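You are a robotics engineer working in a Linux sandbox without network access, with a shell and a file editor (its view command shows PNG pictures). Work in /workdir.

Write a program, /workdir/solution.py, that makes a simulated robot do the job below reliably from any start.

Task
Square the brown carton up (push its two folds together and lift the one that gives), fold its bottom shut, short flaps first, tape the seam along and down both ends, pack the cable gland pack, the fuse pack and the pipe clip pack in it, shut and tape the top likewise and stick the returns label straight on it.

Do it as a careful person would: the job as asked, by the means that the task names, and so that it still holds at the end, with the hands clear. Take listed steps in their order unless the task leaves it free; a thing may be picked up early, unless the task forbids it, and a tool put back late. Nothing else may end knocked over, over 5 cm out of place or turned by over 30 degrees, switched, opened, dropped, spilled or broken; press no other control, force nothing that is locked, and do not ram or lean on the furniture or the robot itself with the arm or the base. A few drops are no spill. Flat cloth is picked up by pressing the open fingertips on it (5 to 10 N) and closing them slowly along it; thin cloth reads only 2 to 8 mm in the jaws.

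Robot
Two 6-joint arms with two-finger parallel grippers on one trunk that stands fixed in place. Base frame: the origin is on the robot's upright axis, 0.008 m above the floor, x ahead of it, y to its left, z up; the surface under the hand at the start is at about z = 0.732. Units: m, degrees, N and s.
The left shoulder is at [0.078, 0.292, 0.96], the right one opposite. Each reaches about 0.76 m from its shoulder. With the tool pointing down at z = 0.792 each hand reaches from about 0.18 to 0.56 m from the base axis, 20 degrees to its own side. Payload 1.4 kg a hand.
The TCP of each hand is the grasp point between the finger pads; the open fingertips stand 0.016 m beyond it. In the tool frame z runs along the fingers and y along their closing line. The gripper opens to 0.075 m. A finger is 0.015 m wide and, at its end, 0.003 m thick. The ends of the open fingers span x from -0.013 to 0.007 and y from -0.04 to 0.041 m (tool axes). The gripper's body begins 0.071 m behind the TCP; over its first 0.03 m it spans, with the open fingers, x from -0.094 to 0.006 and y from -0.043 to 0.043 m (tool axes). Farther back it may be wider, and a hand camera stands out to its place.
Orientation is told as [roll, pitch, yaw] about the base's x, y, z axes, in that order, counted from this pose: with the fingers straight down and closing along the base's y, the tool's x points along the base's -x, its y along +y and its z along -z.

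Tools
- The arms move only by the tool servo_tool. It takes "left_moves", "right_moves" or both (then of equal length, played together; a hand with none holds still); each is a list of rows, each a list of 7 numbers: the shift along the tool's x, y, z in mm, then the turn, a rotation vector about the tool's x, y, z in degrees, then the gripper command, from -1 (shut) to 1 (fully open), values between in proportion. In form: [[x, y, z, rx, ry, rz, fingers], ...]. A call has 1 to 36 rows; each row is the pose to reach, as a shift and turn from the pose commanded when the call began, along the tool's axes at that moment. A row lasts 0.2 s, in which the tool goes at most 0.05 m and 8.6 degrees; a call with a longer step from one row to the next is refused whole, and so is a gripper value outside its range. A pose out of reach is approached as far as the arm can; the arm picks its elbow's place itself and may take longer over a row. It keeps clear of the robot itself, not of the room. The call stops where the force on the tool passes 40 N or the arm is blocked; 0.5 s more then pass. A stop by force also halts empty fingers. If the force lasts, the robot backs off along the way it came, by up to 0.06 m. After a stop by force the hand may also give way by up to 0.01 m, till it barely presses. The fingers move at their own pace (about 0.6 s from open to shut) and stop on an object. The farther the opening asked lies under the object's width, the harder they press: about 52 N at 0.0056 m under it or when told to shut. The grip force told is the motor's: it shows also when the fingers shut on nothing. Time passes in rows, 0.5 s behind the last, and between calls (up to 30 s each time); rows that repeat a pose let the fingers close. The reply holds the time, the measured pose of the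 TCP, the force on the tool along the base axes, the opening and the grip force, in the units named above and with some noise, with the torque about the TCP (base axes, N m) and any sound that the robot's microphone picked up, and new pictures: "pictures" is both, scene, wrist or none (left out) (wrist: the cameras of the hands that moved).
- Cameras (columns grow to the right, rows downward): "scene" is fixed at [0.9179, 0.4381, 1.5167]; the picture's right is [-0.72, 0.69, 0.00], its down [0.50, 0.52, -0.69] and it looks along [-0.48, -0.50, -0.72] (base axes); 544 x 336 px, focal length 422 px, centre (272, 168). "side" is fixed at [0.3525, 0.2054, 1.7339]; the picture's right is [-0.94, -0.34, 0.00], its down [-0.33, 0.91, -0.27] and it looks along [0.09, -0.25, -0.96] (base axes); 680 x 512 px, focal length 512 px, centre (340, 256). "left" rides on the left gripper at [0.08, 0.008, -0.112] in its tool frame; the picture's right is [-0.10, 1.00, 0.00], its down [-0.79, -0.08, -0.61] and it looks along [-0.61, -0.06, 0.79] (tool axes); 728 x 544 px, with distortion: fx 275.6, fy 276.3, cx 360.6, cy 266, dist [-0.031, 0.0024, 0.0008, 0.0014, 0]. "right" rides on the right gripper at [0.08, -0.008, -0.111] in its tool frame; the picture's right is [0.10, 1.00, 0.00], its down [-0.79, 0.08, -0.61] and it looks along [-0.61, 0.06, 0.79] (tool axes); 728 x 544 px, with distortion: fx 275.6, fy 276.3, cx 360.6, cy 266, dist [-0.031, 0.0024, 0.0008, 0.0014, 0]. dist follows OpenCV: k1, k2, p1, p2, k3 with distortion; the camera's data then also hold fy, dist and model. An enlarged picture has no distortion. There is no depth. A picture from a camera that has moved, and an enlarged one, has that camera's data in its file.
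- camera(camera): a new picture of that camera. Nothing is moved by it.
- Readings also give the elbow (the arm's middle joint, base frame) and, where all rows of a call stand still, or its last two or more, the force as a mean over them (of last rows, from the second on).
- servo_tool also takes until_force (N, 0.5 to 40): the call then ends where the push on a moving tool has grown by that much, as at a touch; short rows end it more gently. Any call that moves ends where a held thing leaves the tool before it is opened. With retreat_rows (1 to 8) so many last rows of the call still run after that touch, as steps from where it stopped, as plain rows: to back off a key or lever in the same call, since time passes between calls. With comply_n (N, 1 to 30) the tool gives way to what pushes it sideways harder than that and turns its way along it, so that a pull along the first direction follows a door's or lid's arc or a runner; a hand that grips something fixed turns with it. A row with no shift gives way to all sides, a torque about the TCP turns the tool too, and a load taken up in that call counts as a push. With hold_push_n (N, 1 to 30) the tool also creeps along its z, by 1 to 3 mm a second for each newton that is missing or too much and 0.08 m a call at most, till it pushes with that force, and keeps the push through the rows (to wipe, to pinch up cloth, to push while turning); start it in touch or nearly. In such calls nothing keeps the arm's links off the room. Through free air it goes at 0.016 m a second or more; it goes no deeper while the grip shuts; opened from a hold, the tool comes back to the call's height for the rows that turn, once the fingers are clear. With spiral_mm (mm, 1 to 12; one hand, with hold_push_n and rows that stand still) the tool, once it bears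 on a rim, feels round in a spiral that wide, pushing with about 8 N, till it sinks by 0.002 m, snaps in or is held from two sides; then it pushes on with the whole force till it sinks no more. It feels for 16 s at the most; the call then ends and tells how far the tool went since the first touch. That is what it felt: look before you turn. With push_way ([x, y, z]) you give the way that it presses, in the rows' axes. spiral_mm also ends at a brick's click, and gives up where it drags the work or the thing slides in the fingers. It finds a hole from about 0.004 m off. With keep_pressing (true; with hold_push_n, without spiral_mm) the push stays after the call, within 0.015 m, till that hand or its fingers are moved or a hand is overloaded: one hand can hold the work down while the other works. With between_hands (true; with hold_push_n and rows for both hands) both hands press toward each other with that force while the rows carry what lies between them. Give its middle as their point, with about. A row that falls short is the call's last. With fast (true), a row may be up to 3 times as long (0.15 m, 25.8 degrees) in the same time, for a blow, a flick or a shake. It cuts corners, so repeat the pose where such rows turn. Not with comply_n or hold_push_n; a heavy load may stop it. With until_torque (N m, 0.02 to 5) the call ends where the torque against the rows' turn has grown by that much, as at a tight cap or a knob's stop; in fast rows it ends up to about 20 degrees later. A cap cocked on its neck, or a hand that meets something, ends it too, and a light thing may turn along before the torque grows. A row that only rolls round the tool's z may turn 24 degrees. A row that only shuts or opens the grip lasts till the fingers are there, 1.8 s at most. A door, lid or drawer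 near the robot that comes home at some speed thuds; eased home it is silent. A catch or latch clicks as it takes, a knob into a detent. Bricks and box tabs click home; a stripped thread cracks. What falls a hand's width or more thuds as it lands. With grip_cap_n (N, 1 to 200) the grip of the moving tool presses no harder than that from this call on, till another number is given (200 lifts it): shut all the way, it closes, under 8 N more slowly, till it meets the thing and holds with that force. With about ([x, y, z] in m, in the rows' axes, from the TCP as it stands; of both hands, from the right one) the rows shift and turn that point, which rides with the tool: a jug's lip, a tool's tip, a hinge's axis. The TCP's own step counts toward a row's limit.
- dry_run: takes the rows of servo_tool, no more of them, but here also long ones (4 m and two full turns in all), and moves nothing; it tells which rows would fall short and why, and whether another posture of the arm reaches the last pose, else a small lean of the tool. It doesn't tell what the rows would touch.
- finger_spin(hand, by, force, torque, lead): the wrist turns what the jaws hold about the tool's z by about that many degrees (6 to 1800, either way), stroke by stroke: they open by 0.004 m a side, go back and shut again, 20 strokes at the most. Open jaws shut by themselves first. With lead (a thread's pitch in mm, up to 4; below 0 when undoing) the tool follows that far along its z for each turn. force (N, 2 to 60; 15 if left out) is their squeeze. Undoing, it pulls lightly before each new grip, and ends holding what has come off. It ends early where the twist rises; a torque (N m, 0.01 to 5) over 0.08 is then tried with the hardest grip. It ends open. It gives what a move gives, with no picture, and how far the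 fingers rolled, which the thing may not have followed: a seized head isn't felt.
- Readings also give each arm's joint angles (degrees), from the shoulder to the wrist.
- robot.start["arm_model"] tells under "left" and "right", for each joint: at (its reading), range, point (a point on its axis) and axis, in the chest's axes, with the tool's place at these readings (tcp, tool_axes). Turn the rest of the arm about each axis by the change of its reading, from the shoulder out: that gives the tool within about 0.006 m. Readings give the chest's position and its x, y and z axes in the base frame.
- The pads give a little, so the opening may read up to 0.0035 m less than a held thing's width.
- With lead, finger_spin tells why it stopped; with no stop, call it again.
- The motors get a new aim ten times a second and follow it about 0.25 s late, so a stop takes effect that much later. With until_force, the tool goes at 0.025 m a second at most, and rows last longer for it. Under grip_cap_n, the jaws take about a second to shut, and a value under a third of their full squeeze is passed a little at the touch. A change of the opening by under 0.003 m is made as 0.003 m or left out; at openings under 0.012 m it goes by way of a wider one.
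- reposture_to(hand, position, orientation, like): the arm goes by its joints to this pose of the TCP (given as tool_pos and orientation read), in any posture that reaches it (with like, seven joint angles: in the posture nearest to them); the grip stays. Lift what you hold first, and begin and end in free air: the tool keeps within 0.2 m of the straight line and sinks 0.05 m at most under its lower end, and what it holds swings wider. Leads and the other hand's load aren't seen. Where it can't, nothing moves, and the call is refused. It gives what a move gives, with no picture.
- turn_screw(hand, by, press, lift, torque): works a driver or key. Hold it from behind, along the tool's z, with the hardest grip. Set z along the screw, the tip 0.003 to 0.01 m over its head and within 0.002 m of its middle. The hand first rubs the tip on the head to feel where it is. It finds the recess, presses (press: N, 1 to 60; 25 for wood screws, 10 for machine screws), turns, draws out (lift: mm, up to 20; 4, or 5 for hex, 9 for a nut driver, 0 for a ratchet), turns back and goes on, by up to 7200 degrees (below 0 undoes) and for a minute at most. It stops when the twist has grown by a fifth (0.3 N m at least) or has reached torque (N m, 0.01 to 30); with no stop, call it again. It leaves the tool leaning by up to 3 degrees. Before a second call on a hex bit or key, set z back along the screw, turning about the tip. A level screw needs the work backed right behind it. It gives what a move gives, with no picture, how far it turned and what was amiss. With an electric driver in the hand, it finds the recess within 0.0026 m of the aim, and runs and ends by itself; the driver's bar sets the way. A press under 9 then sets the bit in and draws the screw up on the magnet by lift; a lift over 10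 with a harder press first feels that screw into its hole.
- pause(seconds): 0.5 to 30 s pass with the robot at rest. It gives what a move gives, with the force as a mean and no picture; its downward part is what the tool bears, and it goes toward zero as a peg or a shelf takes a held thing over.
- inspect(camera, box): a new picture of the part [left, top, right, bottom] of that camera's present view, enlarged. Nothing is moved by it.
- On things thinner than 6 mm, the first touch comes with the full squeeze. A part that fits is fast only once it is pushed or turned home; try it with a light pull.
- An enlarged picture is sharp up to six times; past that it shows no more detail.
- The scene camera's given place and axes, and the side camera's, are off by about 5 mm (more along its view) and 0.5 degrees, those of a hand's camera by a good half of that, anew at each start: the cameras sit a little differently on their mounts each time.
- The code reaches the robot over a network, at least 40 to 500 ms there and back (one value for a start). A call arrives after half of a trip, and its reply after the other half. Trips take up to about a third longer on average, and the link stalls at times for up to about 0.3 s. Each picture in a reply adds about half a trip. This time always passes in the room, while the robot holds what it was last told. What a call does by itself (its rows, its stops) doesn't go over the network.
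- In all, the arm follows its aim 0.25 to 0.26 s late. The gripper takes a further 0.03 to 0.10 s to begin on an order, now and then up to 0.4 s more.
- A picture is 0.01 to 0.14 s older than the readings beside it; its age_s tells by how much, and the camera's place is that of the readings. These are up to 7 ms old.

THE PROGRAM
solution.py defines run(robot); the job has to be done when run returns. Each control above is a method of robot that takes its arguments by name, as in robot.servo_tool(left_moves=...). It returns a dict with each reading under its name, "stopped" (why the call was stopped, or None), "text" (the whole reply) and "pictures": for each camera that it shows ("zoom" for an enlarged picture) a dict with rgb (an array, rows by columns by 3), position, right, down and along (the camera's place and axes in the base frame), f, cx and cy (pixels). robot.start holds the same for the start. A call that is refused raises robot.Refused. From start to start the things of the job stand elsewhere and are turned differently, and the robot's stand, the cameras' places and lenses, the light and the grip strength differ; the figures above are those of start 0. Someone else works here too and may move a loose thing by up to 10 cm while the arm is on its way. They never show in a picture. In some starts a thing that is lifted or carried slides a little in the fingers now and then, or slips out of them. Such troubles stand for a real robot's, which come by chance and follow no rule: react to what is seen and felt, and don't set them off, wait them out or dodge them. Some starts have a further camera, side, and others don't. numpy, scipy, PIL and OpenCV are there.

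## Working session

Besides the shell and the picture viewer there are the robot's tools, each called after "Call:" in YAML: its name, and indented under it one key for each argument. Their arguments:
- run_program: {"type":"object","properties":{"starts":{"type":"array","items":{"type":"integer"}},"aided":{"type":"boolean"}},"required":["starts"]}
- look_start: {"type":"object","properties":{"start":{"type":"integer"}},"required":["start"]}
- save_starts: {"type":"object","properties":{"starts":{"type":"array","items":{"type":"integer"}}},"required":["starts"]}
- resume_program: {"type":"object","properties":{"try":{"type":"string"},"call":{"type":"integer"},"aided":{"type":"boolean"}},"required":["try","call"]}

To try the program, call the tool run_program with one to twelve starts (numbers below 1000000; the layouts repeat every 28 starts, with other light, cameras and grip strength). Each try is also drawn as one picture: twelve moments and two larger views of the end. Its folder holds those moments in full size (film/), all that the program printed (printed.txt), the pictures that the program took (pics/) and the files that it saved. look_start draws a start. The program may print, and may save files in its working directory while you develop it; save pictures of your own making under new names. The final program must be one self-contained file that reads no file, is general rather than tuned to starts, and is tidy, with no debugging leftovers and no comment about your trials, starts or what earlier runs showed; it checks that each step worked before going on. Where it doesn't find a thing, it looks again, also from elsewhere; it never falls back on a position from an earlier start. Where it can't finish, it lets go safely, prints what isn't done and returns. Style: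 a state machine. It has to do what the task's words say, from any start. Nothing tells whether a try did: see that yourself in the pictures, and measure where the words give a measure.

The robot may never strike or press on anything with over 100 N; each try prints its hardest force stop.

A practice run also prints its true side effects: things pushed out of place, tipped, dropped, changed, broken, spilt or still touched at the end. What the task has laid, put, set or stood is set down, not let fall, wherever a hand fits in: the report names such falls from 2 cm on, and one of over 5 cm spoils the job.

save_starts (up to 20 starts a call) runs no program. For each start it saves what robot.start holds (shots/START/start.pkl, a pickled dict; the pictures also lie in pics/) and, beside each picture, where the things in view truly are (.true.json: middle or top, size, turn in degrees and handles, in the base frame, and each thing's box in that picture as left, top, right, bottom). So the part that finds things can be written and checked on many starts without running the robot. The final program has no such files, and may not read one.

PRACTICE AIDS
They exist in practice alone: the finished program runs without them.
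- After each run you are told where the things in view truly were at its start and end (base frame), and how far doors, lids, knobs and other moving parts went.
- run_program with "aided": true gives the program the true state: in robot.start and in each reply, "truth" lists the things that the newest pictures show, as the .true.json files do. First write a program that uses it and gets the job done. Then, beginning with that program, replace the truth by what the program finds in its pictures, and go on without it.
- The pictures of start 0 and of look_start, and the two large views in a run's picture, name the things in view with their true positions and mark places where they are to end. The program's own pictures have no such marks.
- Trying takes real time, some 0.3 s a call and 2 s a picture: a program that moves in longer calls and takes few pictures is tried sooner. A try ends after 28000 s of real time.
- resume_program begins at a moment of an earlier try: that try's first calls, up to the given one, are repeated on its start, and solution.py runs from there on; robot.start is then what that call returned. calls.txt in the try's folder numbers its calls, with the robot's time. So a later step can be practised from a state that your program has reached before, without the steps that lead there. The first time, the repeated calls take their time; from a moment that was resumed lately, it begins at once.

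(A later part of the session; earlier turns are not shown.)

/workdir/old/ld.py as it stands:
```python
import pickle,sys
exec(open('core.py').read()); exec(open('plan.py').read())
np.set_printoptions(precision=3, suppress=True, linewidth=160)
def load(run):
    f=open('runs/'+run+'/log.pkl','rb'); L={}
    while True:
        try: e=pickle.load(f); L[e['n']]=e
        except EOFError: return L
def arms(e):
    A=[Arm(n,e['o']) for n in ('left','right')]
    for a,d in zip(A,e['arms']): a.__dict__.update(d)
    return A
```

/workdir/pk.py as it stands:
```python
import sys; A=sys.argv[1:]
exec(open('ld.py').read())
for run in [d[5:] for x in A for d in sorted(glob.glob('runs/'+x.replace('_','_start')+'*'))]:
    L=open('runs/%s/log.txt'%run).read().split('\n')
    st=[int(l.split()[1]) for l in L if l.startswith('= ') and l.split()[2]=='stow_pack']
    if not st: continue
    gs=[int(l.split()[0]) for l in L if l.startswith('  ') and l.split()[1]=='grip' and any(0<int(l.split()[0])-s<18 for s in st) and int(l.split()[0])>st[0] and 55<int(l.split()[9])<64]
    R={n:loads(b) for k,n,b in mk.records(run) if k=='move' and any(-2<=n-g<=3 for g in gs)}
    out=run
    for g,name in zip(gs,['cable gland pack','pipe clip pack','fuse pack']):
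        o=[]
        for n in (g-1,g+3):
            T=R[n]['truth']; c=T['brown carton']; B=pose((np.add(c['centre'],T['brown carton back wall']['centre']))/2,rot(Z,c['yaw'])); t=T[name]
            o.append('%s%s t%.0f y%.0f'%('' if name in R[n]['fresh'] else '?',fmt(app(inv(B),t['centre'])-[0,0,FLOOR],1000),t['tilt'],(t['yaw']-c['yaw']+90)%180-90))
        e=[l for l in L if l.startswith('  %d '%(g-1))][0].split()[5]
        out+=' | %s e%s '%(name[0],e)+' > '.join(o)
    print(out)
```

Call:
run_program:
  starts: [418,419,420,421,422,423,424,425]
  aided: true

```text
start 418: the program ran to its end; ended at 1121 s after 704 calls; force stops 0; side effects: none; picture: runs/157_start418/film.png
truly, at the start (base frame, m): brown carton middle [0.381, -0.164, 0.747], turned -8.0 degrees; cable gland pack middle [0.314, 0.105, 0.765], turned -75.0 degrees; brown carton inside top [0.374, -0.208, 0.824], turned -8.0 degrees; fuse pack middle [0.479, 0.254, 0.755], turned 36.0 degrees; pipe clip pack middle [0.45, 0.106, 0.764], turned 132.0 degrees; returns label middle [0.563, 0.1, 0.82], turned -89.0 degrees; brown carton left bottom flap middle [0.334, -0.243, 0.753], turned to 0.0 degrees (shut 90.0, open 0.0); brown carton left wall middle [0.346, -0.159, 0.753], turned to 2.0 degrees (shut 90.0, open 0.0); brown carton front bottom flap middle [0.368, -0.252, 0.747], turned to 0.0 degrees (shut 90.0, open 0.0); brown carton left top flap middle [0.358, -0.075, 0.753], turned to 0.0 degrees (shut 90.0, open 0.0); brown carton front top flap middle [0.393, -0.076, 0.747], turned to 0.0 degrees (shut 90.0, open 0.0); brown carton back bottom flap middle [0.516, -0.274, 0.756], turned to 0.0 degrees (shut 90.0, open 0.0); brown carton back wall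 middle [0.529, -0.186, 0.756], turned to 178.0 degrees (shut 90.0, open 0.0); brown carton back top flap middle [0.542, -0.098, 0.756], turned to 0.0 degrees (shut 90.0, open 0.0); brown carton right top flap middle [0.576, -0.107, 0.75], turned to -0.0 degrees (shut 90.0, open 0.0); leaflet middle [0.756, -0.252, 0.878], turned -89.0 degrees
truly, at the end (base frame, m): brown carton middle [0.481, -0.052, 0.798], turned -41.0 degrees; cable gland pack middle [0.491, -0.108, 0.772], turned -43.0 degrees; brown carton inside top [0.431, -0.109, 0.753], turned -41.0 degrees; fuse pack middle [0.471, -0.144, 0.802], turned -43.0 degrees; pipe clip pack middle [0.449, -0.166, 0.771], turned 138.0 degrees; returns label middle [0.46, -0.085, 0.85], turned -130.0 degrees; brown carton back top flap middle [0.409, -0.142, 0.848], turned to 90.2 degrees (shut 90.0, open 0.0); brown carton back wall middle [0.384, -0.17, 0.798], turned to 92.1 degrees (shut 90.0, open 0.0); brown carton right top flap middle [0.487, -0.161, 0.844], turned to 90.0 degrees (shut 90.0, open 0.0); brown carton left top flap middle [0.378, -0.061, 0.844], turned to 90.0 degrees (shut 90.0, open 0.0); brown carton front top flap middle [0.456, -0.08, 0.848], turned to 90.3 degrees (shut 90.0, open 0.0); brown carton right wall middle [0.516, -0.185, 0.798], turned to 87.8 degrees (shut 90.0, open 0.0); brown carton back bottom flap middle [0.409, -0.142, 0.747], turned to 90.0 degrees (shut 90.0, open 0.0); brown carton left wall middle [0.349, -0.037, 0.798], turned to 87.8 degrees (shut 90.0, open 0.0); brown carton left bottom flap middle [0.378, -0.061, 0.751], turned to 89.7 degrees (shut 90.0, open 0.0); brown carton front bottom flap middle [0.456, -0.08, 0.747], turned to 90.0 degrees (shut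 90.0, open 0.0)
truly, parts that move: brown carton left bottom flap turns from 90 (shut) to 0 (open) degrees: 0 at the start, 0 to 114.8 on the way, 89.7 at the end; brown carton left wall turns from 90 (shut) to 0 (open) degrees: 2 at the start, 2 to 135 on the way, 87.8 at the end; brown carton front bottom flap turns from 90 (shut) to 0 (open) degrees: 0 at the start, -3.7 to 90.3 on the way, 90 at the end; brown carton left top flap turns from 90 (shut) to 0 (open) degrees: 0 at the start, 0 to 120.1 on the way, 90 at the end; brown carton front top flap turns from 90 (shut) to 0 (open) degrees: 0 at the start, -7.9 to 90.3 on the way, 90.3 at the end; brown carton back bottom flap turns from 90 (shut) to 0 (open) degrees: 0 at the start, -12.4 to 90.3 on the way, 90 at the end; brown carton back wall turns from 90 (shut) to 0 (open) degrees: 178 at the start, 45 to 178 on the way, 92.1 at the end; brown carton back top flap turns from 90 (shut) to 0 (open) degrees: 0 at the start, -0.9 to 90.3 on the way, 90.2 at the end

start 419: the program ran to its end; ended at 625 s after 431 calls; force stops 0; side effects: none; picture: runs/157_start419/film.png
truly, at the start (base frame, m): brown carton middle [0.542, -0.238, 0.742], turned -95.0 degrees; cable gland pack middle [0.532, -0.008, 0.761], turned -179.0 degrees; brown carton inside top [0.498, -0.233, 0.819], turned -95.0 degrees; fuse pack middle [0.696, 0.016, 0.751], turned 58.0 degrees; pipe clip pack middle [0.721, 0.153, 0.76], turned 104.0 degrees; returns label middle [0.78, -0.043, 0.816], turned -106.0 degrees; brown carton left bottom flap middle [0.461, -0.194, 0.749], turned to 0.0 degrees (shut 90.0, open 0.0); brown carton front bottom flap middle [0.454, -0.229, 0.742], turned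 to 0.0 degrees (shut 90.0, open 0.0); brown carton left wall middle [0.545, -0.203, 0.749], turned to 2.0 degrees (shut 90.0, open 0.0); brown carton back bottom flap middle [0.439, -0.378, 0.752], turned to 0.0 degrees (shut 90.0, open 0.0); brown carton right bottom flap middle [0.44, -0.414, 0.745], turned to -0.0 degrees (shut 90.0, open 0.0); brown carton back wall middle [0.528, -0.387, 0.752], turned to 178.0 degrees (shut 90.0, open 0.0); brown carton left top flap middle [0.63, -0.211, 0.749], turned to 0.0 degrees (shut 90.0, open 0.0); brown carton front top flap middle [0.631, -0.246, 0.742], turned to 0.0 degrees (shut 90.0, open 0.0)
truly, at the end (base frame, m): 
truly, parts that move: brown carton left bottom flap turns from 90 (shut) to 0 (open) degrees: 0 at the start, 0 to 0 on the way, 0 at the end; brown carton front bottom flap turns from 90 (shut) to 0 (open) degrees: 0 at the start, 0 to 0 on the way, 0 at the end; brown carton left wall turns from 90 (shut) to 0 (open) degrees: 2 at the start, 2 to 2 on the way, 2 at the end; brown carton back bottom flap turns from 90 (shut) to 0 (open) degrees: 0 at the start, 0 to 0 on the way, 0 at the end; brown carton right bottom flap turns from 90 (shut) to 0 (open) degrees: -0 at the start, -0 to -0 on the way, -0 at the end; brown carton back wall turns from 90 (shut) to 0 (open) degrees: 178 at the start, 178 to 178 on the way, 178 at the end; brown carton left top flap turns from 90 (shut) to 0 (open) degrees: 0 at the start, 0 to 0 on the way, 0 at the end; brown carton front top flap turns from 90 (shut) to 0 (open) degrees: 0 at the start, 0 to 0 on the way, 0 at the end

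start 420: the program ran to its end; ended at 1024 s after 734 calls; force stops 0; side effects: none; picture: runs/157_start420/film.png
truly, at the start (base frame, m): brown carton middle [0.435, -0.124, 0.746], turned -12.0 degrees; cable gland pack middle [0.339, 0.168, 0.765], turned -89.0 degrees; brown carton inside top [0.426, -0.168, 0.823], turned -12.0 degrees; fuse pack middle [0.453, 0.214, 0.755], turned -22.0 degrees; pipe clip pack middle [0.441, 0.32, 0.764], turned 171.0 degrees; returns label middle [0.566, 0.17, 0.82], turned -117.0 degrees; brown carton left wall middle [0.401, -0.117, 0.753], turned to 2.0 degrees (shut 90.0, open 0.0); brown carton left top flap middle [0.418, -0.034, 0.753], turned to 0.0 degrees (shut 90.0, open 0.0); brown carton left bottom flap middle [0.383, -0.2, 0.753], turned to 0.0 degrees (shut 90.0, open 0.0); brown carton front top flap middle [0.453, -0.037, 0.746], turned to 0.0 degrees (shut 90.0, open 0.0); brown carton front bottom flap middle [0.417, -0.211, 0.746], turned to 0.0 degrees (shut 90.0, open 0.0); label feeder middle [0.589, 0.158, 0.782], turned -117.0 degrees; brown carton back wall middle [0.582, -0.154, 0.756], turned to 178.0 degrees (shut 90.0, open 0.0); brown carton back top flap middle [0.6, -0.067, 0.756], turned to 0.0 degrees (shut 90.0, open 0.0); brown carton back bottom flap middle [0.564, -0.241, 0.756], turned to 0.0 degrees (shut 90.0, open 0.0); brown carton right bottom flap middle [0.599, -0.244, 0.749], turned to -0.0 degrees (shut 90.0, open 0.0)
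truly, at the end (base frame, m): brown carton middle [0.491, -0.041, 0.797], turned -43.0 degrees; cable gland pack middle [0.499, -0.1, 0.772], turned -48.0 degrees; brown carton inside top [0.438, -0.097, 0.752], turned -43.0 degrees; fuse pack middle [0.474, -0.13, 0.801], turned -45.0 degrees; pipe clip pack middle [0.452, -0.15, 0.771], turned 137.0 degrees; returns label middle [0.462, -0.078, 0.85], turned -133.0 degrees; brown carton back top flap middle [0.416, -0.128, 0.848], turned to 90.2 degrees (shut 90.0, open 0.0); brown carton back wall middle [0.389, -0.156, 0.797], turned to 92.0 degrees (shut 90.0, open 0.0); brown carton right top flap middle [0.493, -0.15, 0.844], turned to 90.0 degrees (shut 90.0, open 0.0); brown carton left top flap middle [0.387, -0.047, 0.844], turned to 90.0 degrees (shut 90.0, open 0.0); brown carton front top flap middle [0.465, -0.069, 0.848], turned to 90.3 degrees (shut 90.0, open 0.0); brown carton right wall middle [0.522, -0.175, 0.797], turned to 88.0 degrees (shut 90.0, open 0.0); brown carton back bottom flap middle [0.416, -0.128, 0.746], turned to 90.0 degrees (shut 90.0, open 0.0); brown carton left wall middle [0.358, -0.022, 0.797], turned to 88.0 degrees (shut 90.0, open 0.0); brown carton left bottom flap middle [0.387, -0.047, 0.75], turned to 89.7 degrees (shut 90.0, open 0.0); blue tape gun middle [0.506, -0.49, 0.774], turned 8.0 degrees
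truly, parts that move: brown carton left wall turns from 90 (shut) to 0 (open) degrees: 2 at the start, 2 to 135 on the way, 88 at the end; brown carton left top flap turns from 90 (shut) to 0 (open) degrees: 0 at the start, 0 to 118.2 on the way, 90 at the end; brown carton left bottom flap turns from 90 (shut) to 0 (open) degrees: 0 at the start, 0 to 117.5 on the way, 89.7 at the end; brown carton front top flap turns from 90 (shut) to 0 (open) degrees: 0 at the start, -7.8 to 90.3 on the way, 90.3 at the end; brown carton front bottom flap turns from 90 (shut) to 0 (open) degrees: 0 at the start, 0 to 90.3 on the way, 90 at the end; brown carton back wall turns from 90 (shut) to 0 (open) degrees: 178 at the start, 45 to 178 on the way, 92 at the end; brown carton back top flap turns from 90 (shut) to 0 (open) degrees: 0 at the start, -0.1 to 90.4 on the way, 90.2 at the end; brown carton back bottom flap turns from 90 (shut) to 0 (open) degrees: 0 at the start, -14.8 to 90.3 on the way, 90 at the end

start 421: the program ran to its end; ended at 1260 s after 759 calls; force stops 0; side effects: none; picture: runs/157_start421/film.png
truly, at the start (base frame, m): brown carton middle [0.35, -0.22, 0.746], turned -111.0 degrees; cable gland pack middle [0.439, -0.015, 0.765], turned 166.0 degrees; brown carton inside top [0.308, -0.204, 0.823], turned -111.0 degrees; fuse pack middle [0.6, -0.193, 0.755], turned -44.0 degrees; pipe clip pack middle [0.535, 0.129, 0.764], turned -127.0 degrees; returns label middle [0.614, -0.011, 0.82], turned -121.0 degrees; brown carton back wall middle [0.295, -0.36, 0.755], turned to 178.0 degrees (shut 90.0, open 0.0); brown carton back top flap middle [0.378, -0.392, 0.755], turned to 0.0 degrees (shut 90.0, open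 0.0); brown carton back bottom flap middle [0.212, -0.328, 0.755], turned to 0.0 degrees (shut 90.0, open 0.0); brown carton left wall middle [0.362, -0.188, 0.753], turned to 2.0 degrees (shut 90.0, open 0.0); brown carton front top flap middle [0.432, -0.253, 0.746], turned to 0.0 degrees (shut 90.0, open 0.0); brown carton front bottom flap middle [0.267, -0.188, 0.746], turned to 0.0 degrees (shut 90.0, open 0.0); brown carton left top flap middle [0.442, -0.219, 0.753], turned to 0.0 degrees (shut 90.0, open 0.0); brown carton left bottom flap middle [0.283, -0.157, 0.753], turned to 0.0 degrees (shut 90.0, open 0.0); leaflet middle [0.627, -0.418, 0.877], turned -133.0 degrees; blue tape gun middle [0.174, -0.596, 0.774], turned -33.0 degrees
truly, at the end (base frame, m): brown carton middle [0.487, -0.082, 0.797], turned -44.0 degrees; cable gland pack middle [0.497, -0.144, 0.772], turned 131.0 degrees; brown carton inside top [0.434, -0.138, 0.752], turned -44.0 degrees; fuse pack middle [0.476, -0.174, 0.801], turned -43.0 degrees; pipe clip pack middle [0.448, -0.193, 0.771], turned 139.0 degrees; returns label middle [0.456, -0.117, 0.849], turned -134.0 degrees; brown carton back top flap middle [0.411, -0.169, 0.848], turned to 90.2 degrees (shut 90.0, open 0.0); brown carton back wall middle [0.384, -0.197, 0.797], turned to 92.0 degrees (shut 90.0, open 0.0); brown carton right top flap middle [0.488, -0.191, 0.844], turned to 90.0 degrees (shut 90.0, open 0.0); brown carton left top flap middle [0.383, -0.088, 0.844], turned to 90.0 degrees (shut 90.0, open 0.0); brown carton front top flap middle [0.46, -0.11, 0.847], turned to 90.3 degrees (shut 90.0, open 0.0); brown carton right wall middle [0.517, -0.217, 0.797], turned to 88.0 degrees (shut 90.0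, open 0.0); brown carton back bottom flap middle [0.411, -0.169, 0.746], turned to 90.0 degrees (shut 90.0, open 0.0); brown carton left wall middle [0.355, -0.062, 0.797], turned to 88.0 degrees (shut 90.0, open 0.0); brown carton left bottom flap middle [0.383, -0.088, 0.75], turned to 89.7 degrees (shut 90.0, open 0.0); brown carton front bottom flap middle [0.46, -0.11, 0.746], turned to 90.0 degrees (shut 90.0, open 0.0)
truly, parts that move: brown carton back wall turns from 90 (shut) to 0 (open) degrees: 178 at the start, 45 to 178 on the way, 92 at the end; brown carton back top flap turns from 90 (shut) to 0 (open) degrees: 0 at the start, -0.2 to 90.3 on the way, 90.2 at the end; brown carton back bottom flap turns from 90 (shut) to 0 (open) degrees: 0 at the start, -12.9 to 90.3 on the way, 90 at the end; brown carton left wall turns from 90 (shut) to 0 (open) degrees: 2 at the start, 2 to 135 on the way, 88 at the end; brown carton front top flap turns from 90 (shut) to 0 (open) degrees: 0 at the start, -6.8 to 90.3 on the way, 90.3 at the end; brown carton front bottom flap turns from 90 (shut) to 0 (open) degrees: 0 at the start, 0 to 90.3 on the way, 90 at the end; brown carton left top flap turns from 90 (shut) to 0 (open) degrees: 0 at the start, 0 to 114.2 on the way, 90 at the end; brown carton left bottom flap turns from 90 (shut) to 0 (open) degrees: 0 at the start, 0 to 113.2 on the way, 89.7 at the end

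start 422: the program ran to its end; ended at 1363 s after 757 calls; force stops 0; side effects: none; picture: runs/157_start422/film.png
truly, at the start (base frame, m): brown carton middle [0.43, -0.155, 0.741], turned -107.0 degrees; cable gland pack middle [0.368, 0.135, 0.759], turned -97.0 degrees; brown carton inside top [0.387, -0.142, 0.817], turned -107.0 degrees; fuse pack middle [0.414, 0.031, 0.749], turned 171.0 degrees; pipe clip pack middle [0.374, 0.286, 0.758], turned -104.0 degrees; returns label middle [0.582, 0.178, 0.814], turned -85.0 degrees; brown carton front bottom flap middle [0.345, -0.129, 0.741], turned to 0.0 degrees (shut 90.0, open 0.0); brown carton left bottom flap middle [0.359, -0.096, 0.747], turned to 0.0 degrees (shut 90.0, open 0.0); brown carton left wall middle [0.44, -0.122, 0.747], turned to 2.0 degrees (shut 90.0, open 0.0); brown carton back bottom flap middle [0.3, -0.272, 0.75], turned to 0.0 degrees (shut 90.0, open 0.0); brown carton back wall middle [0.385, -0.298, 0.75], turned to 178.0 degrees (shut 90.0, open 0.0); brown carton right bottom flap middle [0.293, -0.306, 0.743], turned to -0.0 degrees (shut 90.0, open 0.0); brown carton left top flap middle [0.521, -0.147, 0.747], turned to 0.0 degrees (shut 90.0, open 0.0); brown carton right wall middle [0.374, -0.332, 0.743], turned to 2.0 degrees (shut 90.0, open 0.0); brown carton front top flap middle [0.514, -0.182, 0.741], turned to 0.0 degrees (shut 90.0, open 0.0); brown carton back top flap middle [0.469, -0.325, 0.75], turned to 0.0 degrees (shut 90.0, open 0.0)
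truly, at the end (base frame, m): brown carton middle [0.485, -0.031, 0.791], turned -43.0 degrees; cable gland pack middle [0.492, -0.089, 0.766], turned -45.0 degrees; brown carton inside top [0.433, -0.087, 0.747], turned -43.0 degrees; fuse pack middle [0.472, -0.124, 0.795], turned 136.0 degrees; pipe clip pack middle [0.447, -0.144, 0.765], turned 140.0 degrees; returns label middle [0.453, -0.063, 0.845], turned -133.0 degrees; brown carton back top flap middle [0.411, -0.119, 0.842], turned to 90.2 degrees (shut 90.0, open 0.0); brown carton back wall middle [0.384, -0.146, 0.791], turned to 92.1 degrees (shut 90.0, open 0.0); brown carton right top flap middle [0.488, -0.14, 0.838], turned to 90.0 degrees (shut 90.0, open 0.0); brown carton left top flap middle [0.382, -0.037, 0.838], turned to 90.0 degrees (shut 90.0, open 0.0); brown carton front top flap middle [0.459, -0.058, 0.842], turned to 90.3 degrees (shut 90.0, open 0.0); brown carton right wall middle [0.517, -0.165, 0.791], turned to 87.9 degrees (shut 90.0, open 0.0); brown carton back bottom flap middle [0.411, -0.119, 0.741], turned to 90.0 degrees (shut 90.0, open 0.0); brown carton left wall middle [0.353, -0.012, 0.791], turned to 87.9 degrees (shut 90.0, open 0.0); blue tape gun middle [0.428, -0.549, 0.768], turned -12.0 degrees; brown carton left bottom flap middle [0.382, -0.037, 0.744], turned to 89.7 degrees (shut 90.0, open 0.0)
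truly, parts that move: brown carton front bottom flap turns from 90 (shut) to 0 (open) degrees: 0 at the start, 0 to 90.3 on the way, 90 at the end; brown carton left bottom flap turns from 90 (shut) to 0 (open) degrees: 0 at the start, 0 to 113.3 on the way, 89.7 at the end; brown carton left wall turns from 90 (shut) to 0 (open) degrees: 2 at the start, 2 to 135 on the way, 87.9 at the end; brown carton back bottom flap turns from 90 (shut) to 0 (open) degrees: 0 at the start, -7.6 to 90.3 on the way, 90 at the end; brown carton back wall turns from 90 (shut) to 0 (open) degrees: 178 at the start, 45 to 178 on the way, 92.1 at the end; brown carton right bottom flap turns from 90 (shut) to 0 (open) degrees: -0 at the start, -0 to 114.8 on the way, 89.7 at the end; brown carton left top flap turns from 90 (shut) to 0 (open) degrees: 0 at the start, 0 to 113.2 on the way, 90 at the end; brown carton right wall turns from 90 (shut) to 0 (open) degrees: 2 at the start, 2 to 135 on the way, 87.9 at the end

start 423: the program ran to its end; ended at 1298 s after 738 calls; force stops 0; side effects: none; picture: runs/157_start423/film.png
truly, at the start (base frame, m): brown carton middle [0.524, -0.245, 0.742], turned -118.0 degrees; cable gland pack middle [0.476, 0.131, 0.76], turned 18.0 degrees; brown carton inside top [0.484, -0.224, 0.819], turned -118.0 degrees; fuse pack middle [0.309, -0.086, 0.75], turned -89.0 degrees; pipe clip pack middle [0.457, 0.026, 0.759], turned -88.0 degrees; returns label middle [0.585, 0.075, 0.815], turned -93.0 degrees; brown carton back bottom flap middle [0.376, -0.337, 0.751], turned to 0.0 degrees (shut 90.0, open 0.0); brown carton front bottom flap middle [0.445, -0.204, 0.742], turned to 0.0 degrees (shut 90.0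, open 0.0); brown carton left bottom flap middle [0.465, -0.174, 0.748], turned to 0.0 degrees (shut 90.0, open 0.0); brown carton back wall middle [0.454, -0.378, 0.751], turned to 178.0 degrees (shut 90.0, open 0.0); brown carton left wall middle [0.54, -0.214, 0.748], turned to 2.0 degrees (shut 90.0, open 0.0); brown carton back top flap middle [0.533, -0.419, 0.751], turned to 0.0 degrees (shut 90.0, open 0.0); brown carton front top flap middle [0.603, -0.286, 0.742], turned to 0.0 degrees (shut 90.0, open 0.0); brown carton left top flap middle [0.615, -0.253, 0.748], turned to 0.0 degrees (shut 90.0, open 0.0)
truly, at the end (base frame, m): brown carton middle [0.489, -0.043, 0.793], turned -44.0 degrees; cable gland pack middle [0.496, -0.101, 0.767], turned -50.0 degrees; brown carton inside top [0.436, -0.099, 0.748], turned -44.0 degrees; fuse pack middle [0.476, -0.135, 0.797], turned -45.0 degrees; pipe clip pack middle [0.452, -0.157, 0.766], turned -42.0 degrees; returns label middle [0.468, -0.082, 0.845], turned -133.0 degrees; brown carton back top flap middle [0.413, -0.13, 0.843], turned to 90.2 degrees (shut 90.0, open 0.0); brown carton back wall middle [0.386, -0.157, 0.793], turned to 92.1 degrees (shut 90.0, open 0.0); brown carton right top flap middle [0.49, -0.153, 0.839], turned to 90.0 degrees (shut 90.0, open 0.0); brown carton left top flap middle [0.386, -0.048, 0.839], turned to 90.0 degrees (shut 90.0, open 0.0); brown carton front top flap middle [0.463, -0.071, 0.843], turned to 90.3 degrees (shut 90.0, open 0.0); brown carton right wall middle [0.518, -0.178, 0.793], turned to 87.9 degrees (shut 90.0, open 0.0); brown carton back bottom flap middle [0.413, -0.13, 0.742], turned to 90.0 degrees (shut 90.0, open 0.0); brown carton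 left wall middle [0.357, -0.023, 0.793], turned to 87.9 degrees (shut 90.0, open 0.0); brown carton left bottom flap middle [0.386, -0.048, 0.746], turned to 89.7 degrees (shut 90.0, open 0.0); brown carton front bottom flap middle [0.463, -0.071, 0.742], turned to 90.0 degrees (shut 90.0, open 0.0)
truly, parts that move: brown carton back bottom flap turns from 90 (shut) to 0 (open) degrees: 0 at the start, -14.7 to 90.3 on the way, 90 at the end; brown carton front bottom flap turns from 90 (shut) to 0 (open) degrees: 0 at the start, 0 to 90.3 on the way, 90 at the end; brown carton left bottom flap turns from 90 (shut) to 0 (open) degrees: 0 at the start, 0 to 112.3 on the way, 89.7 at the end; brown carton back wall turns from 90 (shut) to 0 (open) degrees: 178 at the start, 45 to 178 on the way, 92.1 at the end; brown carton left wall turns from 90 (shut) to 0 (open) degrees: 2 at the start, 2 to 135 on the way, 87.9 at the end; brown carton back top flap turns from 90 (shut) to 0 (open) degrees: 0 at the start, 0 to 90.3 on the way, 90.2 at the end; brown carton front top flap turns from 90 (shut) to 0 (open) degrees: 0 at the start, -7.9 to 90.3 on the way, 90.3 at the end; brown carton left top flap turns from 90 (shut) to 0 (open) degrees: 0 at the start, 0 to 117 on the way, 90 at the end

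start 424: the program ran to its end; ended at 1227 s after 730 calls; force stops 0; side effects: none; picture: runs/157_start424/film.png
truly, at the start (base frame, m): brown carton middle [0.506, -0.135, 0.741], turned -99.0 degrees; cable gland pack middle [0.426, 0.119, 0.759], turned -104.0 degrees; brown carton inside top [0.462, -0.129, 0.817], turned -99.0 degrees; fuse pack middle [0.558, 0.279, 0.749], turned 93.0 degrees; pipe clip pack middle [0.435, 0.22, 0.758], turned 162.0 degrees; returns label middle [0.623, 0.134, 0.814], turned -97.0 degrees; brown carton left bottom flap middle [0.427, -0.088, 0.747], turned to 0.0 degrees (shut 90.0, open 0.0); brown carton front bottom flap middle [0.418, -0.122, 0.741], turned to 0.0 degrees (shut 90.0, open 0.0); brown carton back bottom flap middle [0.395, -0.27, 0.75], turned to 0.0 degrees (shut 90.0, open 0.0); brown carton left wall middle [0.511, -0.101, 0.747], turned to 2.0 degrees (shut 90.0, open 0.0); brown carton back wall middle [0.483, -0.284, 0.75], turned to 178.0 degrees (shut 90.0, open 0.0); brown carton left top flap middle [0.595, -0.113, 0.747], turned to 0.0 degrees (shut 90.0, open 0.0); brown carton front top flap middle [0.594, -0.149, 0.741], turned to 0.0 degrees (shut 90.0, open 0.0); brown carton back top flap middle [0.571, -0.297, 0.75], turned to 0.0 degrees (shut 90.0, open 0.0)
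truly, at the end (base frame, m): brown carton middle [0.488, -0.031, 0.791], turned -41.0 degrees; cable gland pack middle [0.492, -0.089, 0.766], turned -43.0 degrees; brown carton inside top [0.437, -0.088, 0.747], turned -41.0 degrees; fuse pack middle [0.479, -0.126, 0.795], turned 137.0 degrees; returns label middle [0.463, -0.063, 0.844], turned -131.0 degrees; brown carton back top flap middle [0.415, -0.121, 0.842], turned to 90.2 degrees (shut 90.0, open 0.0); brown carton back wall middle [0.39, -0.149, 0.791], turned to 92.1 degrees (shut 90.0, open 0.0); brown carton right top flap middle [0.493, -0.14, 0.838], turned to 90.0 degrees (shut 90.0, open 0.0); brown carton left top flap middle [0.384, -0.04, 0.838], turned to 90.0 degrees (shut 90.0, open 0.0); brown carton front top flap middle [0.462, -0.059, 0.842], turned to 90.3 degrees (shut 90.0, open 0.0); brown carton right wall middle [0.523, -0.164, 0.791], turned to 87.9 degrees (shut 90.0, open 0.0); brown carton back bottom flap middle [0.415, -0.121, 0.741], turned to 90.0 degrees (shut 90.0, open 0.0); brown carton left wall middle [0.355, -0.016, 0.791], turned to 87.9 degrees (shut 90.0, open 0.0); brown carton left bottom flap middle [0.384, -0.04, 0.744], turned to 89.7 degrees (shut 90.0, open 0.0); brown carton front bottom flap middle [0.462, -0.059, 0.741], turned to 90.0 degrees (shut 90.0, open 0.0); blue tape gun middle [0.498, -0.523, 0.768], turned 1.0 degrees
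truly, parts that move: brown carton left bottom flap turns from 90 (shut) to 0 (open) degrees: 0 at the start, 0 to 114.2 on the way, 89.7 at the end; brown carton front bottom flap turns from 90 (shut) to 0 (open) degrees: 0 at the start, -4.7 to 90.3 on the way, 90 at the end; brown carton back bottom flap turns from 90 (shut) to 0 (open) degrees: 0 at the start, -7.2 to 90.3 on the way, 90 at the end; brown carton left wall turns from 90 (shut) to 0 (open) degrees: 2 at the start, 2 to 135 on the way, 87.9 at the end; brown carton back wall turns from 90 (shut) to 0 (open) degrees: 178 at the start, 45 to 178 on the way, 92.1 at the end; brown carton left top flap turns from 90 (shut) to 0 (open) degrees: 0 at the start, 0 to 118.9 on the way, 90 at the end; brown carton front top flap turns from 90 (shut) to 0 (open) degrees: 0 at the start, -9 to 90.3 on the way, 90.3 at the end; brown carton back top flap turns from 90 (shut) to 0 (open) degrees: 0 at the start, -1.1 to 90.3 on the way, 90.2 at the end

start 425: the program ran to its end; ended at 1035 s after 734 calls; force stops 0; side effects: none; picture: runs/157_start425/film.png
truly, at the start (base frame, m): brown carton middle [0.491, -0.109, 0.743], turned -91.0 degrees; cable gland pack middle [0.472, 0.134, 0.762], turned -115.0 degrees; brown carton inside top [0.446, -0.108, 0.82], turned -91.0 degrees; fuse pack middle [0.538, 0.291, 0.752], turned -139.0 degrees; pipe clip pack middle [0.41, 0.299, 0.761], turned 146.0 degrees; returns label middle [0.645, 0.103, 0.817], turned -100.0 degrees; brown carton left bottom flap middle [0.406, -0.072, 0.75], turned to 0.0 degrees (shut 90.0, open 0.0); brown carton front bottom flap middle [0.402, -0.107, 0.743], turned to 0.0 degrees (shut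 90.0, open 0.0); brown carton left wall middle [0.491, -0.073, 0.75], turned to 2.0 degrees (shut 90.0, open 0.0); brown carton back bottom flap middle [0.399, -0.257, 0.753], turned to 0.0 degrees (shut 90.0, open 0.0); brown carton back wall middle [0.488, -0.258, 0.753], turned to 178.0 degrees (shut 90.0, open 0.0); brown carton left top flap middle [0.576, -0.075, 0.75], turned to 0.0 degrees (shut 90.0, open 0.0); brown carton front top flap middle [0.579, -0.11, 0.743], turned to 0.0 degrees (shut 90.0, open 0.0); brown carton back top flap middle [0.577, -0.26, 0.753], turned to 0.0 degrees (shut 90.0, open 0.0)
truly, at the end (base frame, m): brown carton middle [0.497, -0.023, 0.794], turned -43.0 degrees; cable gland pack middle [0.505, -0.082, 0.769], turned -48.0 degrees; brown carton inside top [0.445, -0.08, 0.749], turned -43.0 degrees; fuse pack middle [0.489, -0.116, 0.798], turned 135.0 degrees; pipe clip pack middle [0.464, -0.138, 0.768], turned 137.0 degrees; returns label middle [0.475, -0.058, 0.847], turned -133.0 degrees; brown carton back top flap middle [0.422, -0.112, 0.845], turned to 90.2 degrees (shut 90.0, open 0.0); brown carton back wall middle [0.396, -0.14, 0.794], turned to 92.0 degrees (shut 90.0, open 0.0); brown carton right top flap middle [0.5, -0.132, 0.841], turned to 90.0 degrees (shut 90.0, open 0.0); brown carton left top flap middle [0.393, -0.031, 0.841], turned to 90.0 degrees (shut 90.0, open 0.0); brown carton front top flap middle [0.471, -0.051, 0.845], turned to 90.3 degrees (shut 90.0, open 0.0); brown carton right wall middle [0.529, -0.158, 0.794], turned to 88.0 degrees (shut 90.0, open 0.0); brown carton back bottom flap middle [0.422, -0.112, 0.743], turned to 90.0 degrees (shut 90.0, open 0.0); brown carton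 left wall middle [0.364, -0.006, 0.794], turned to 88.0 degrees (shut 90.0, open 0.0); brown carton left bottom flap middle [0.393, -0.031, 0.747], turned to 89.7 degrees (shut 90.0, open 0.0); brown carton front bottom flap middle [0.471, -0.051, 0.743], turned to 90.0 degrees (shut 90.0, open 0.0)
truly, parts that move: brown carton left bottom flap turns from 90 (shut) to 0 (open) degrees: 0 at the start, 0 to 116.6 on the way, 89.7 at the end; brown carton front bottom flap turns from 90 (shut) to 0 (open) degrees: 0 at the start, 0 to 90.3 on the way, 90 at the end; brown carton left wall turns from 90 (shut) to 0 (open) degrees: 2 at the start, 2 to 135 on the way, 88 at the end; brown carton back bottom flap turns from 90 (shut) to 0 (open) degrees: 0 at the start, -8.6 to 90.3 on the way, 90 at the end; brown carton back wall turns from 90 (shut) to 0 (open) degrees: 178 at the start, 45 to 178 on the way, 92 at the end; brown carton left top flap turns from 90 (shut) to 0 (open) degrees: 0 at the start, 0 to 118 on the way, 90 at the end; brown carton front top flap turns from 90 (shut) to 0 (open) degrees: 0 at the start, -8.5 to 90.3 on the way, 90.3 at the end; brown carton back top flap turns from 90 (shut) to 0 (open) degrees: 0 at the start, -0.1 to 90.3 on the way, 90.2 at the end
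```

```bash
cd /workdir && ./sm 157 | cut -c1-220; ./rips 157; python3 pk.py 157
```

```text
418: END in check_label@694 704 1362s (0 events)
419: arrange@53 !SETBACK 138 the left arm cannot reach [arrange, put_aside, fetch, plan, plan_aside, plan_carry, rate_holds, __init__] | fold_short_flaps@262 !SETBACK 285 a short flap does not follow [fold_short_flaps] |
420: square@65 !reach 93 right [-22.  44.  65.  88.  40. -38.] | stow_pack@438 !STOP 440 row 10 (left hand): the held thing left the tool | !SETBACK 441 an arm has been stopped [stow_pack, travel, go, move, play, play] |
421: stow_pack@429 !STOP 447 row 3 (left hand): the held thing left the tool | END in check_label@749 759 1458s (1 events)
422: turn@352 !reach 369 right [-10.  51.  48.  90.  20. -62.] | !SETBACK 369 the carton has slipped from between the hands [turn, lift_by_walls, lead] | !reach 370 right [-10.  52.  42.  90.  20. -62.] | !reach 372 righ
423: END in check_label@728 738 1505s (0 events)
424: turn_gun@136 !STOP 145 row 12 (right hand): the held thing left the tool | !SOUND 145 [thud] | !SETBACK 146 an arm has been stopped [turn_gun, put, travel, go, move, play, play] | END in check_label@720 730 1453s (3
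425: END in check_label@724 734 1322s (0 events)
157_418  s270:..RRR......RRR f289:RRRRRRRRR......RRR...<snap318> s574:..RRR......R.RR f593:RR.RRRRRRR.......RRR...<snap624>
157_419 
157_420  s249:..RRR......R.RR f268:RRRRRR.RRR.......RRR...<snap299> s596:..RRR......R.RR f615:RRRRRRRRR.......RRR...<snap645>
157_421  s312:..RRR......R.RR f331:RRRRRRRRR.......RRR...<snap361> s626:..RRR......R.R.R f646:RRRRR.RRRR.......RRR...<snap677>
157_422  s291:..RRR......R.RR f310:RRRRRRRRR.......RRR...<snap340> s624:..RRR......R.RR f643:RRRRRRRRR.......RRR...<snap673>
157_423  s282:..RRR......R.RR f301:RRRRRRRRR.......RRR...<snap331> s586:..RRR......R..R........R f614:.R.RRR.R.RR.RR.......RRR...<snap649>
157_424  s287:..RRR......R.R.R f307:RRRRRRRRR.......RRR...<snap337> s596:..RRR......R.RR f615:RRRRR.RRRR.......RRR...<snap646>
157_425  s270:..RRR......R.RR f289:RRRR.RRRRR.......RRR...<snap320> s587:..R.................R......R.RR f623:RRRRRRRRR......RRR...<snap652>
157_start418 | c e-5,-1,-9 38,26,31 t23 y-3 > 40,29,19 t0 y-2 | p e-4,2,-6 48,-30,18 t0 y0 > 48,-30,18 t0 y0
157_start420 | c e-3,-1,-6 40,27,31 t22 y-5 > 44,32,20 t0 y-4 | p e-4,3,-4 44,-30,19 t2 y1 > 44,-30,19 t0 y1Traceback (most recent call last):
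  File "/workdir/pk.py", line 13, in <module>
    T=R[n]['truth']; c=T['brown carton']; B=pose((np.add(c['centre'],T['brown carton back wall']['centre']))/2,rot(Z,c['yaw'])); t=T[name]
      ~^^^
KeyError: 449
```

```bash
cd /workdir && sed 's/# wall.*//; s/ g 0//g' runs/157_start419/log.txt | awk '/^= 53 arrange/{f=1} f' | grep "^[=!~]\|slide" | cut -c1-150 | head -48
```

```text
= 53 arrange 168s wall 2  @535,-312,747 y-95 t0
~ 56 carton True 3 share 0.96 ('534,-315', -95) ('542,-238,742', -95.0)
~ 64 hold ('1,0,-1', '0,0,0', '528,-2,756') ('526,-4,765', 2)
~ 66 hold ('-0,0,-0', '0,0,0', '617,280,779') ('616,275,792', 1)
~ 74 cable gland pack True 3 share 0.81 ('616,280', 30) ('615,277,761', -149.0)
  77 slide l 694,158,731 e -27,6,-42 F 1,-0,-4 
  78 slide l 501,170,735 e -40,13,-39 F -3,-0,1 
  79 slide l 498,172,773 e -3,3,-2 F -2,-0,2 
~ 84 pipe clip pack True 3 share 0.75 ('798,94', 104) ('797,95,760', 104.0)
  87 slide l 789,122,767 e -2,0,-6 F 4,-1,-7 
  88 slide l 624,200,770 e -3,3,-4 F -4,1,-5 
  89 slide l 623,200,807 e -2,0,-2 F -3,0,1 
~ 94 pipe clip pack True 3 share 0.96 ('643,171', 120) ('643,172,760', 120.0)
~ 105 hold ('7,0,4', '0,0,0', '640,170,763') ('641,173,773', 6)
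~ 107 hold ('-5,0,-3', '0,0,0', '615,145,768') ('616,146,778', 3)
~ 118 pipe clip pack True 3 share 0.96 ('620,140', 133) ('617,140,760', 134.0)
  121 slide l 695,17,751 e -2,2,-5 F 0,-0,-5 
  122 slide l 506,53,735 e -14,8,-20 F -6,1,-2 
  123 slide l 505,55,774 e -1,2,-2 F -2,1,2 
~ 128 fuse pack False 3 share 0.47 False ('658,37,768', 58.0)
~ 130 fuse pack True 1 share 0.66 ('673,15', 152) ('658,37,768', 58.0)
~ 136 fuse pack False 4 share 0.39 False ('658,37,768', 58.0)
~ 138 fuse pack True 1 share 0.78 ('676,21', 56) ('658,37,768', 58.0)
!SETBACK 138 the left arm cannot reach ['arrange:2092', 'put_aside:2013', 'fetch:1928', 'plan:1996', 'plan_aside:1288', 'plan_carry:1269', 'rate_holds
= 141 arrange 288s wall 2  @535,-312,747 y-95 t0
~ 145 carton True 4 share 0.89 ('534,-314', -95) ('542,-238,742', -95.0)
  148 slide l 682,17,767 e 6,-5,12 F 2,-1,-8 
  149 slide l 504,88,752 e -4,4,-3 F -6,2,-3 
  150 slide l 500,94,788 e -4,5,-4 F -1,-0,1 
~ 156 fuse pack True 4 share 0.85 ('510,98', 27) ('511,99,751', 26.0)
~ 166 hold ('-2,0,-1', '0,0,0', '509,105,753') ('507,100,762', 179)
~ 168 hold ('-1,0,-1', '0,0,0', '698,200,770') ('694,196,783', 179)
~ 177 fuse pack True 4 share 0.49 ('696,200', 0) ('694,198,752', 1.0)
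  180 slide l 529,-214,745 e -2,1,-1 F 2,-3,-8 | r 539,-413,748 e 1,2,2 F 1,-1,-9 
  181 slide l 507,-113,743 e 3,7,-2 F -3,5,-4 | r 496,-320,749 e 0,0,2 F -1,4,-6 
  182 slide l 505,-112,780 e -2,1,-3 F -1,1,1 | r 495,-323,788 e -0,-3,-0 F -0,1,2 
~ 186 carton True 4 share 0.88 ('507,-249', -101) ('542,-238,742', -95.0)
= 186 square 350s wall -819 
~ 192 carton True 4 share 0.94 ('508,-249', -101) ('542,-238,742', -95.0)
~ 218 carton 0.9325259515570934 4 tape 0.00 523,-247,815 y-101.7 c91 0,0,0,0 
= 218 stand 399s wall -819 
~ 223 carton 0.9288256227758007 3 tape 0.00 524,-246,815 y-101.6 c91 0,0,0,0 
~ 237 carton 0.7931034482758621 4 tape 0.00 513,-82,862 y-41.2 c90 0,0,0,0 
~ 237 carton 0.7931034482758621 4 tape 0.00 513,-82,862 y-41.2 c90 0,0,0,0 
~ 237 carton 0.0 4 tape 0.00 524,-246,815 y-101.6 c91 0,0,0,0 
= 237 stand 428s wall -819 
= 237 turn_gun 428s wall -819 
~ 248 hold ('0,0,0', '0,0,0', '481,-644,780') None
```

```bash
cd /workdir && ls runs/157_start419/ && grep -n '^[=!~]' runs/157_start419/log.txt | tail -30; tail -5 runs/157_start419/printed.txt
```

```text
calls.txt
film
film.png
log.pkl
log.txt
pics
printed.txt
solution.py
258:~ 329 carton 0.0 4 tape 0.00 512,-229,815 y-101.2 c83 10,0,-9,0 # wall -819 
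259:~ 329 carton 0.8006718924972005 4 tape 0.00 583,-232,862 y-43.6 c80 34,0,-9,0 # wall -819 
262:~ 334 carton 0.8734622144112478 3 tape 0.00 582,-233,862 y-43.4 c80 30,0,-9,0 # wall -819 
265:~ 339 carton 0.8945260347129506 3 tape 0.00 609,-222,862 y-29.8 c80 30,0,-9,0 # wall -819 
266:~ 342 carton 0.8881491344873502 3 tape 0.00 609,-222,862 y-29.8 c80 31,0,-10,0 # wall -819 
269:~ 347 carton 0.8912337662337663 3 tape 0.00 609,-222,862 y-29.8 c79 31,0,-10,0 # wall -819 
273:~ 353 carton 0.8898426323319027 3 tape 0.00 631,-184,862 y-27.1 c80 31,0,-10,0 # wall -819 
274:~ 356 carton 0.8864942528735632 3 tape 0.00 631,-184,862 y-27.1 c80 61,0,-10,0 # wall -819 
277:~ 361 carton 0.8667711598746082 3 tape 0.00 631,-184,862 y-27.1 c80 61,0,-10,0 # wall -819 
280:~ 366 carton 0.8971807628524047 3 tape 0.00 634,-170,862 y-33.1 c80 61,0,-10,0 # wall -819 
281:!SETBACK 366 the left arm has no room ['fold_short_flaps:2265', 'plan_shorts:1513', '__init__:532']
286:= 369 fold_short_flaps 580s wall -819 
287:~ 373 carton 0.780515117581187 4 tape 0.00 634,-170,862 y-33.5 c81 35,0,-10,0 # wall -819 
290:~ 378 carton 0.9144927536231884 3 tape 0.00 634,-170,862 y-33.1 c80 35,0,-10,0 # wall -819 
294:~ 384 carton 0.9039039039039038 3 tape 0.00 634,-169,862 y-32.9 c80 35,0,-10,0 # wall -819 
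295:~ 387 carton 0.8979289940828402 3 tape 0.00 634,-170,862 y-32.9 c80 53,0,-10,0 # wall -819 
296:!SETBACK 387 the carton is out of reach ['fold_short_flaps:2264', 'centre:2255', 'lift_by_walls:2210', 'shove:2240', 'plan_shove:1441']
301:= 390 fold_short_flaps 603s wall -819 
302:~ 394 carton 0.7707865168539326 4 tape 0.00 634,-169,862 y-33.2 c81 35,0,-10,0 # wall -819 
305:~ 399 carton 0.9127906976744186 3 tape 0.00 635,-170,862 y-32.9 c80 35,0,-10,0 # wall -819 
309:~ 405 carton 0.9041916167664671 3 tape 0.00 634,-169,862 y-32.9 c80 35,0,-10,0 # wall -819 
310:~ 408 carton 0.9273570324574961 3 tape 0.00 634,-169,862 y-32.9 c80 43,0,-10,0 # wall -819 
311:!SETBACK 408 the carton is out of reach ['fold_short_flaps:2264', 'centre:2255', 'lift_by_walls:2210', 'shove:2240', 'plan_shove:1441']
316:= 411 fold_short_flaps 625s wall -819 
317:~ 415 carton 0.7836322869955157 4 tape 0.00 634,-169,862 y-33.3 c81 35,0,-10,0 # wall -819 
320:~ 420 carton 0.9160636758321273 3 tape 0.00 635,-170,862 y-32.9 c80 35,0,-10,0 # wall -819 
323:~ 425 carton 0.9103139013452914 3 tape 0.00 634,-169,862 y-32.8 c80 35,0,-10,0 # wall -819 
324:~ 428 carton 0.9050736497545008 3 tape 0.00 634,-169,862 y-32.8 c80 44,0,-10,0 # wall -819 
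325:!SETBACK 428 the carton is out of reach ['fold_short_flaps:2264', 'centre:2255', 'lift_by_walls:2210', 'shove:2240', 'plan_shove:1441']
331:= end 431 646s wall -819 
```

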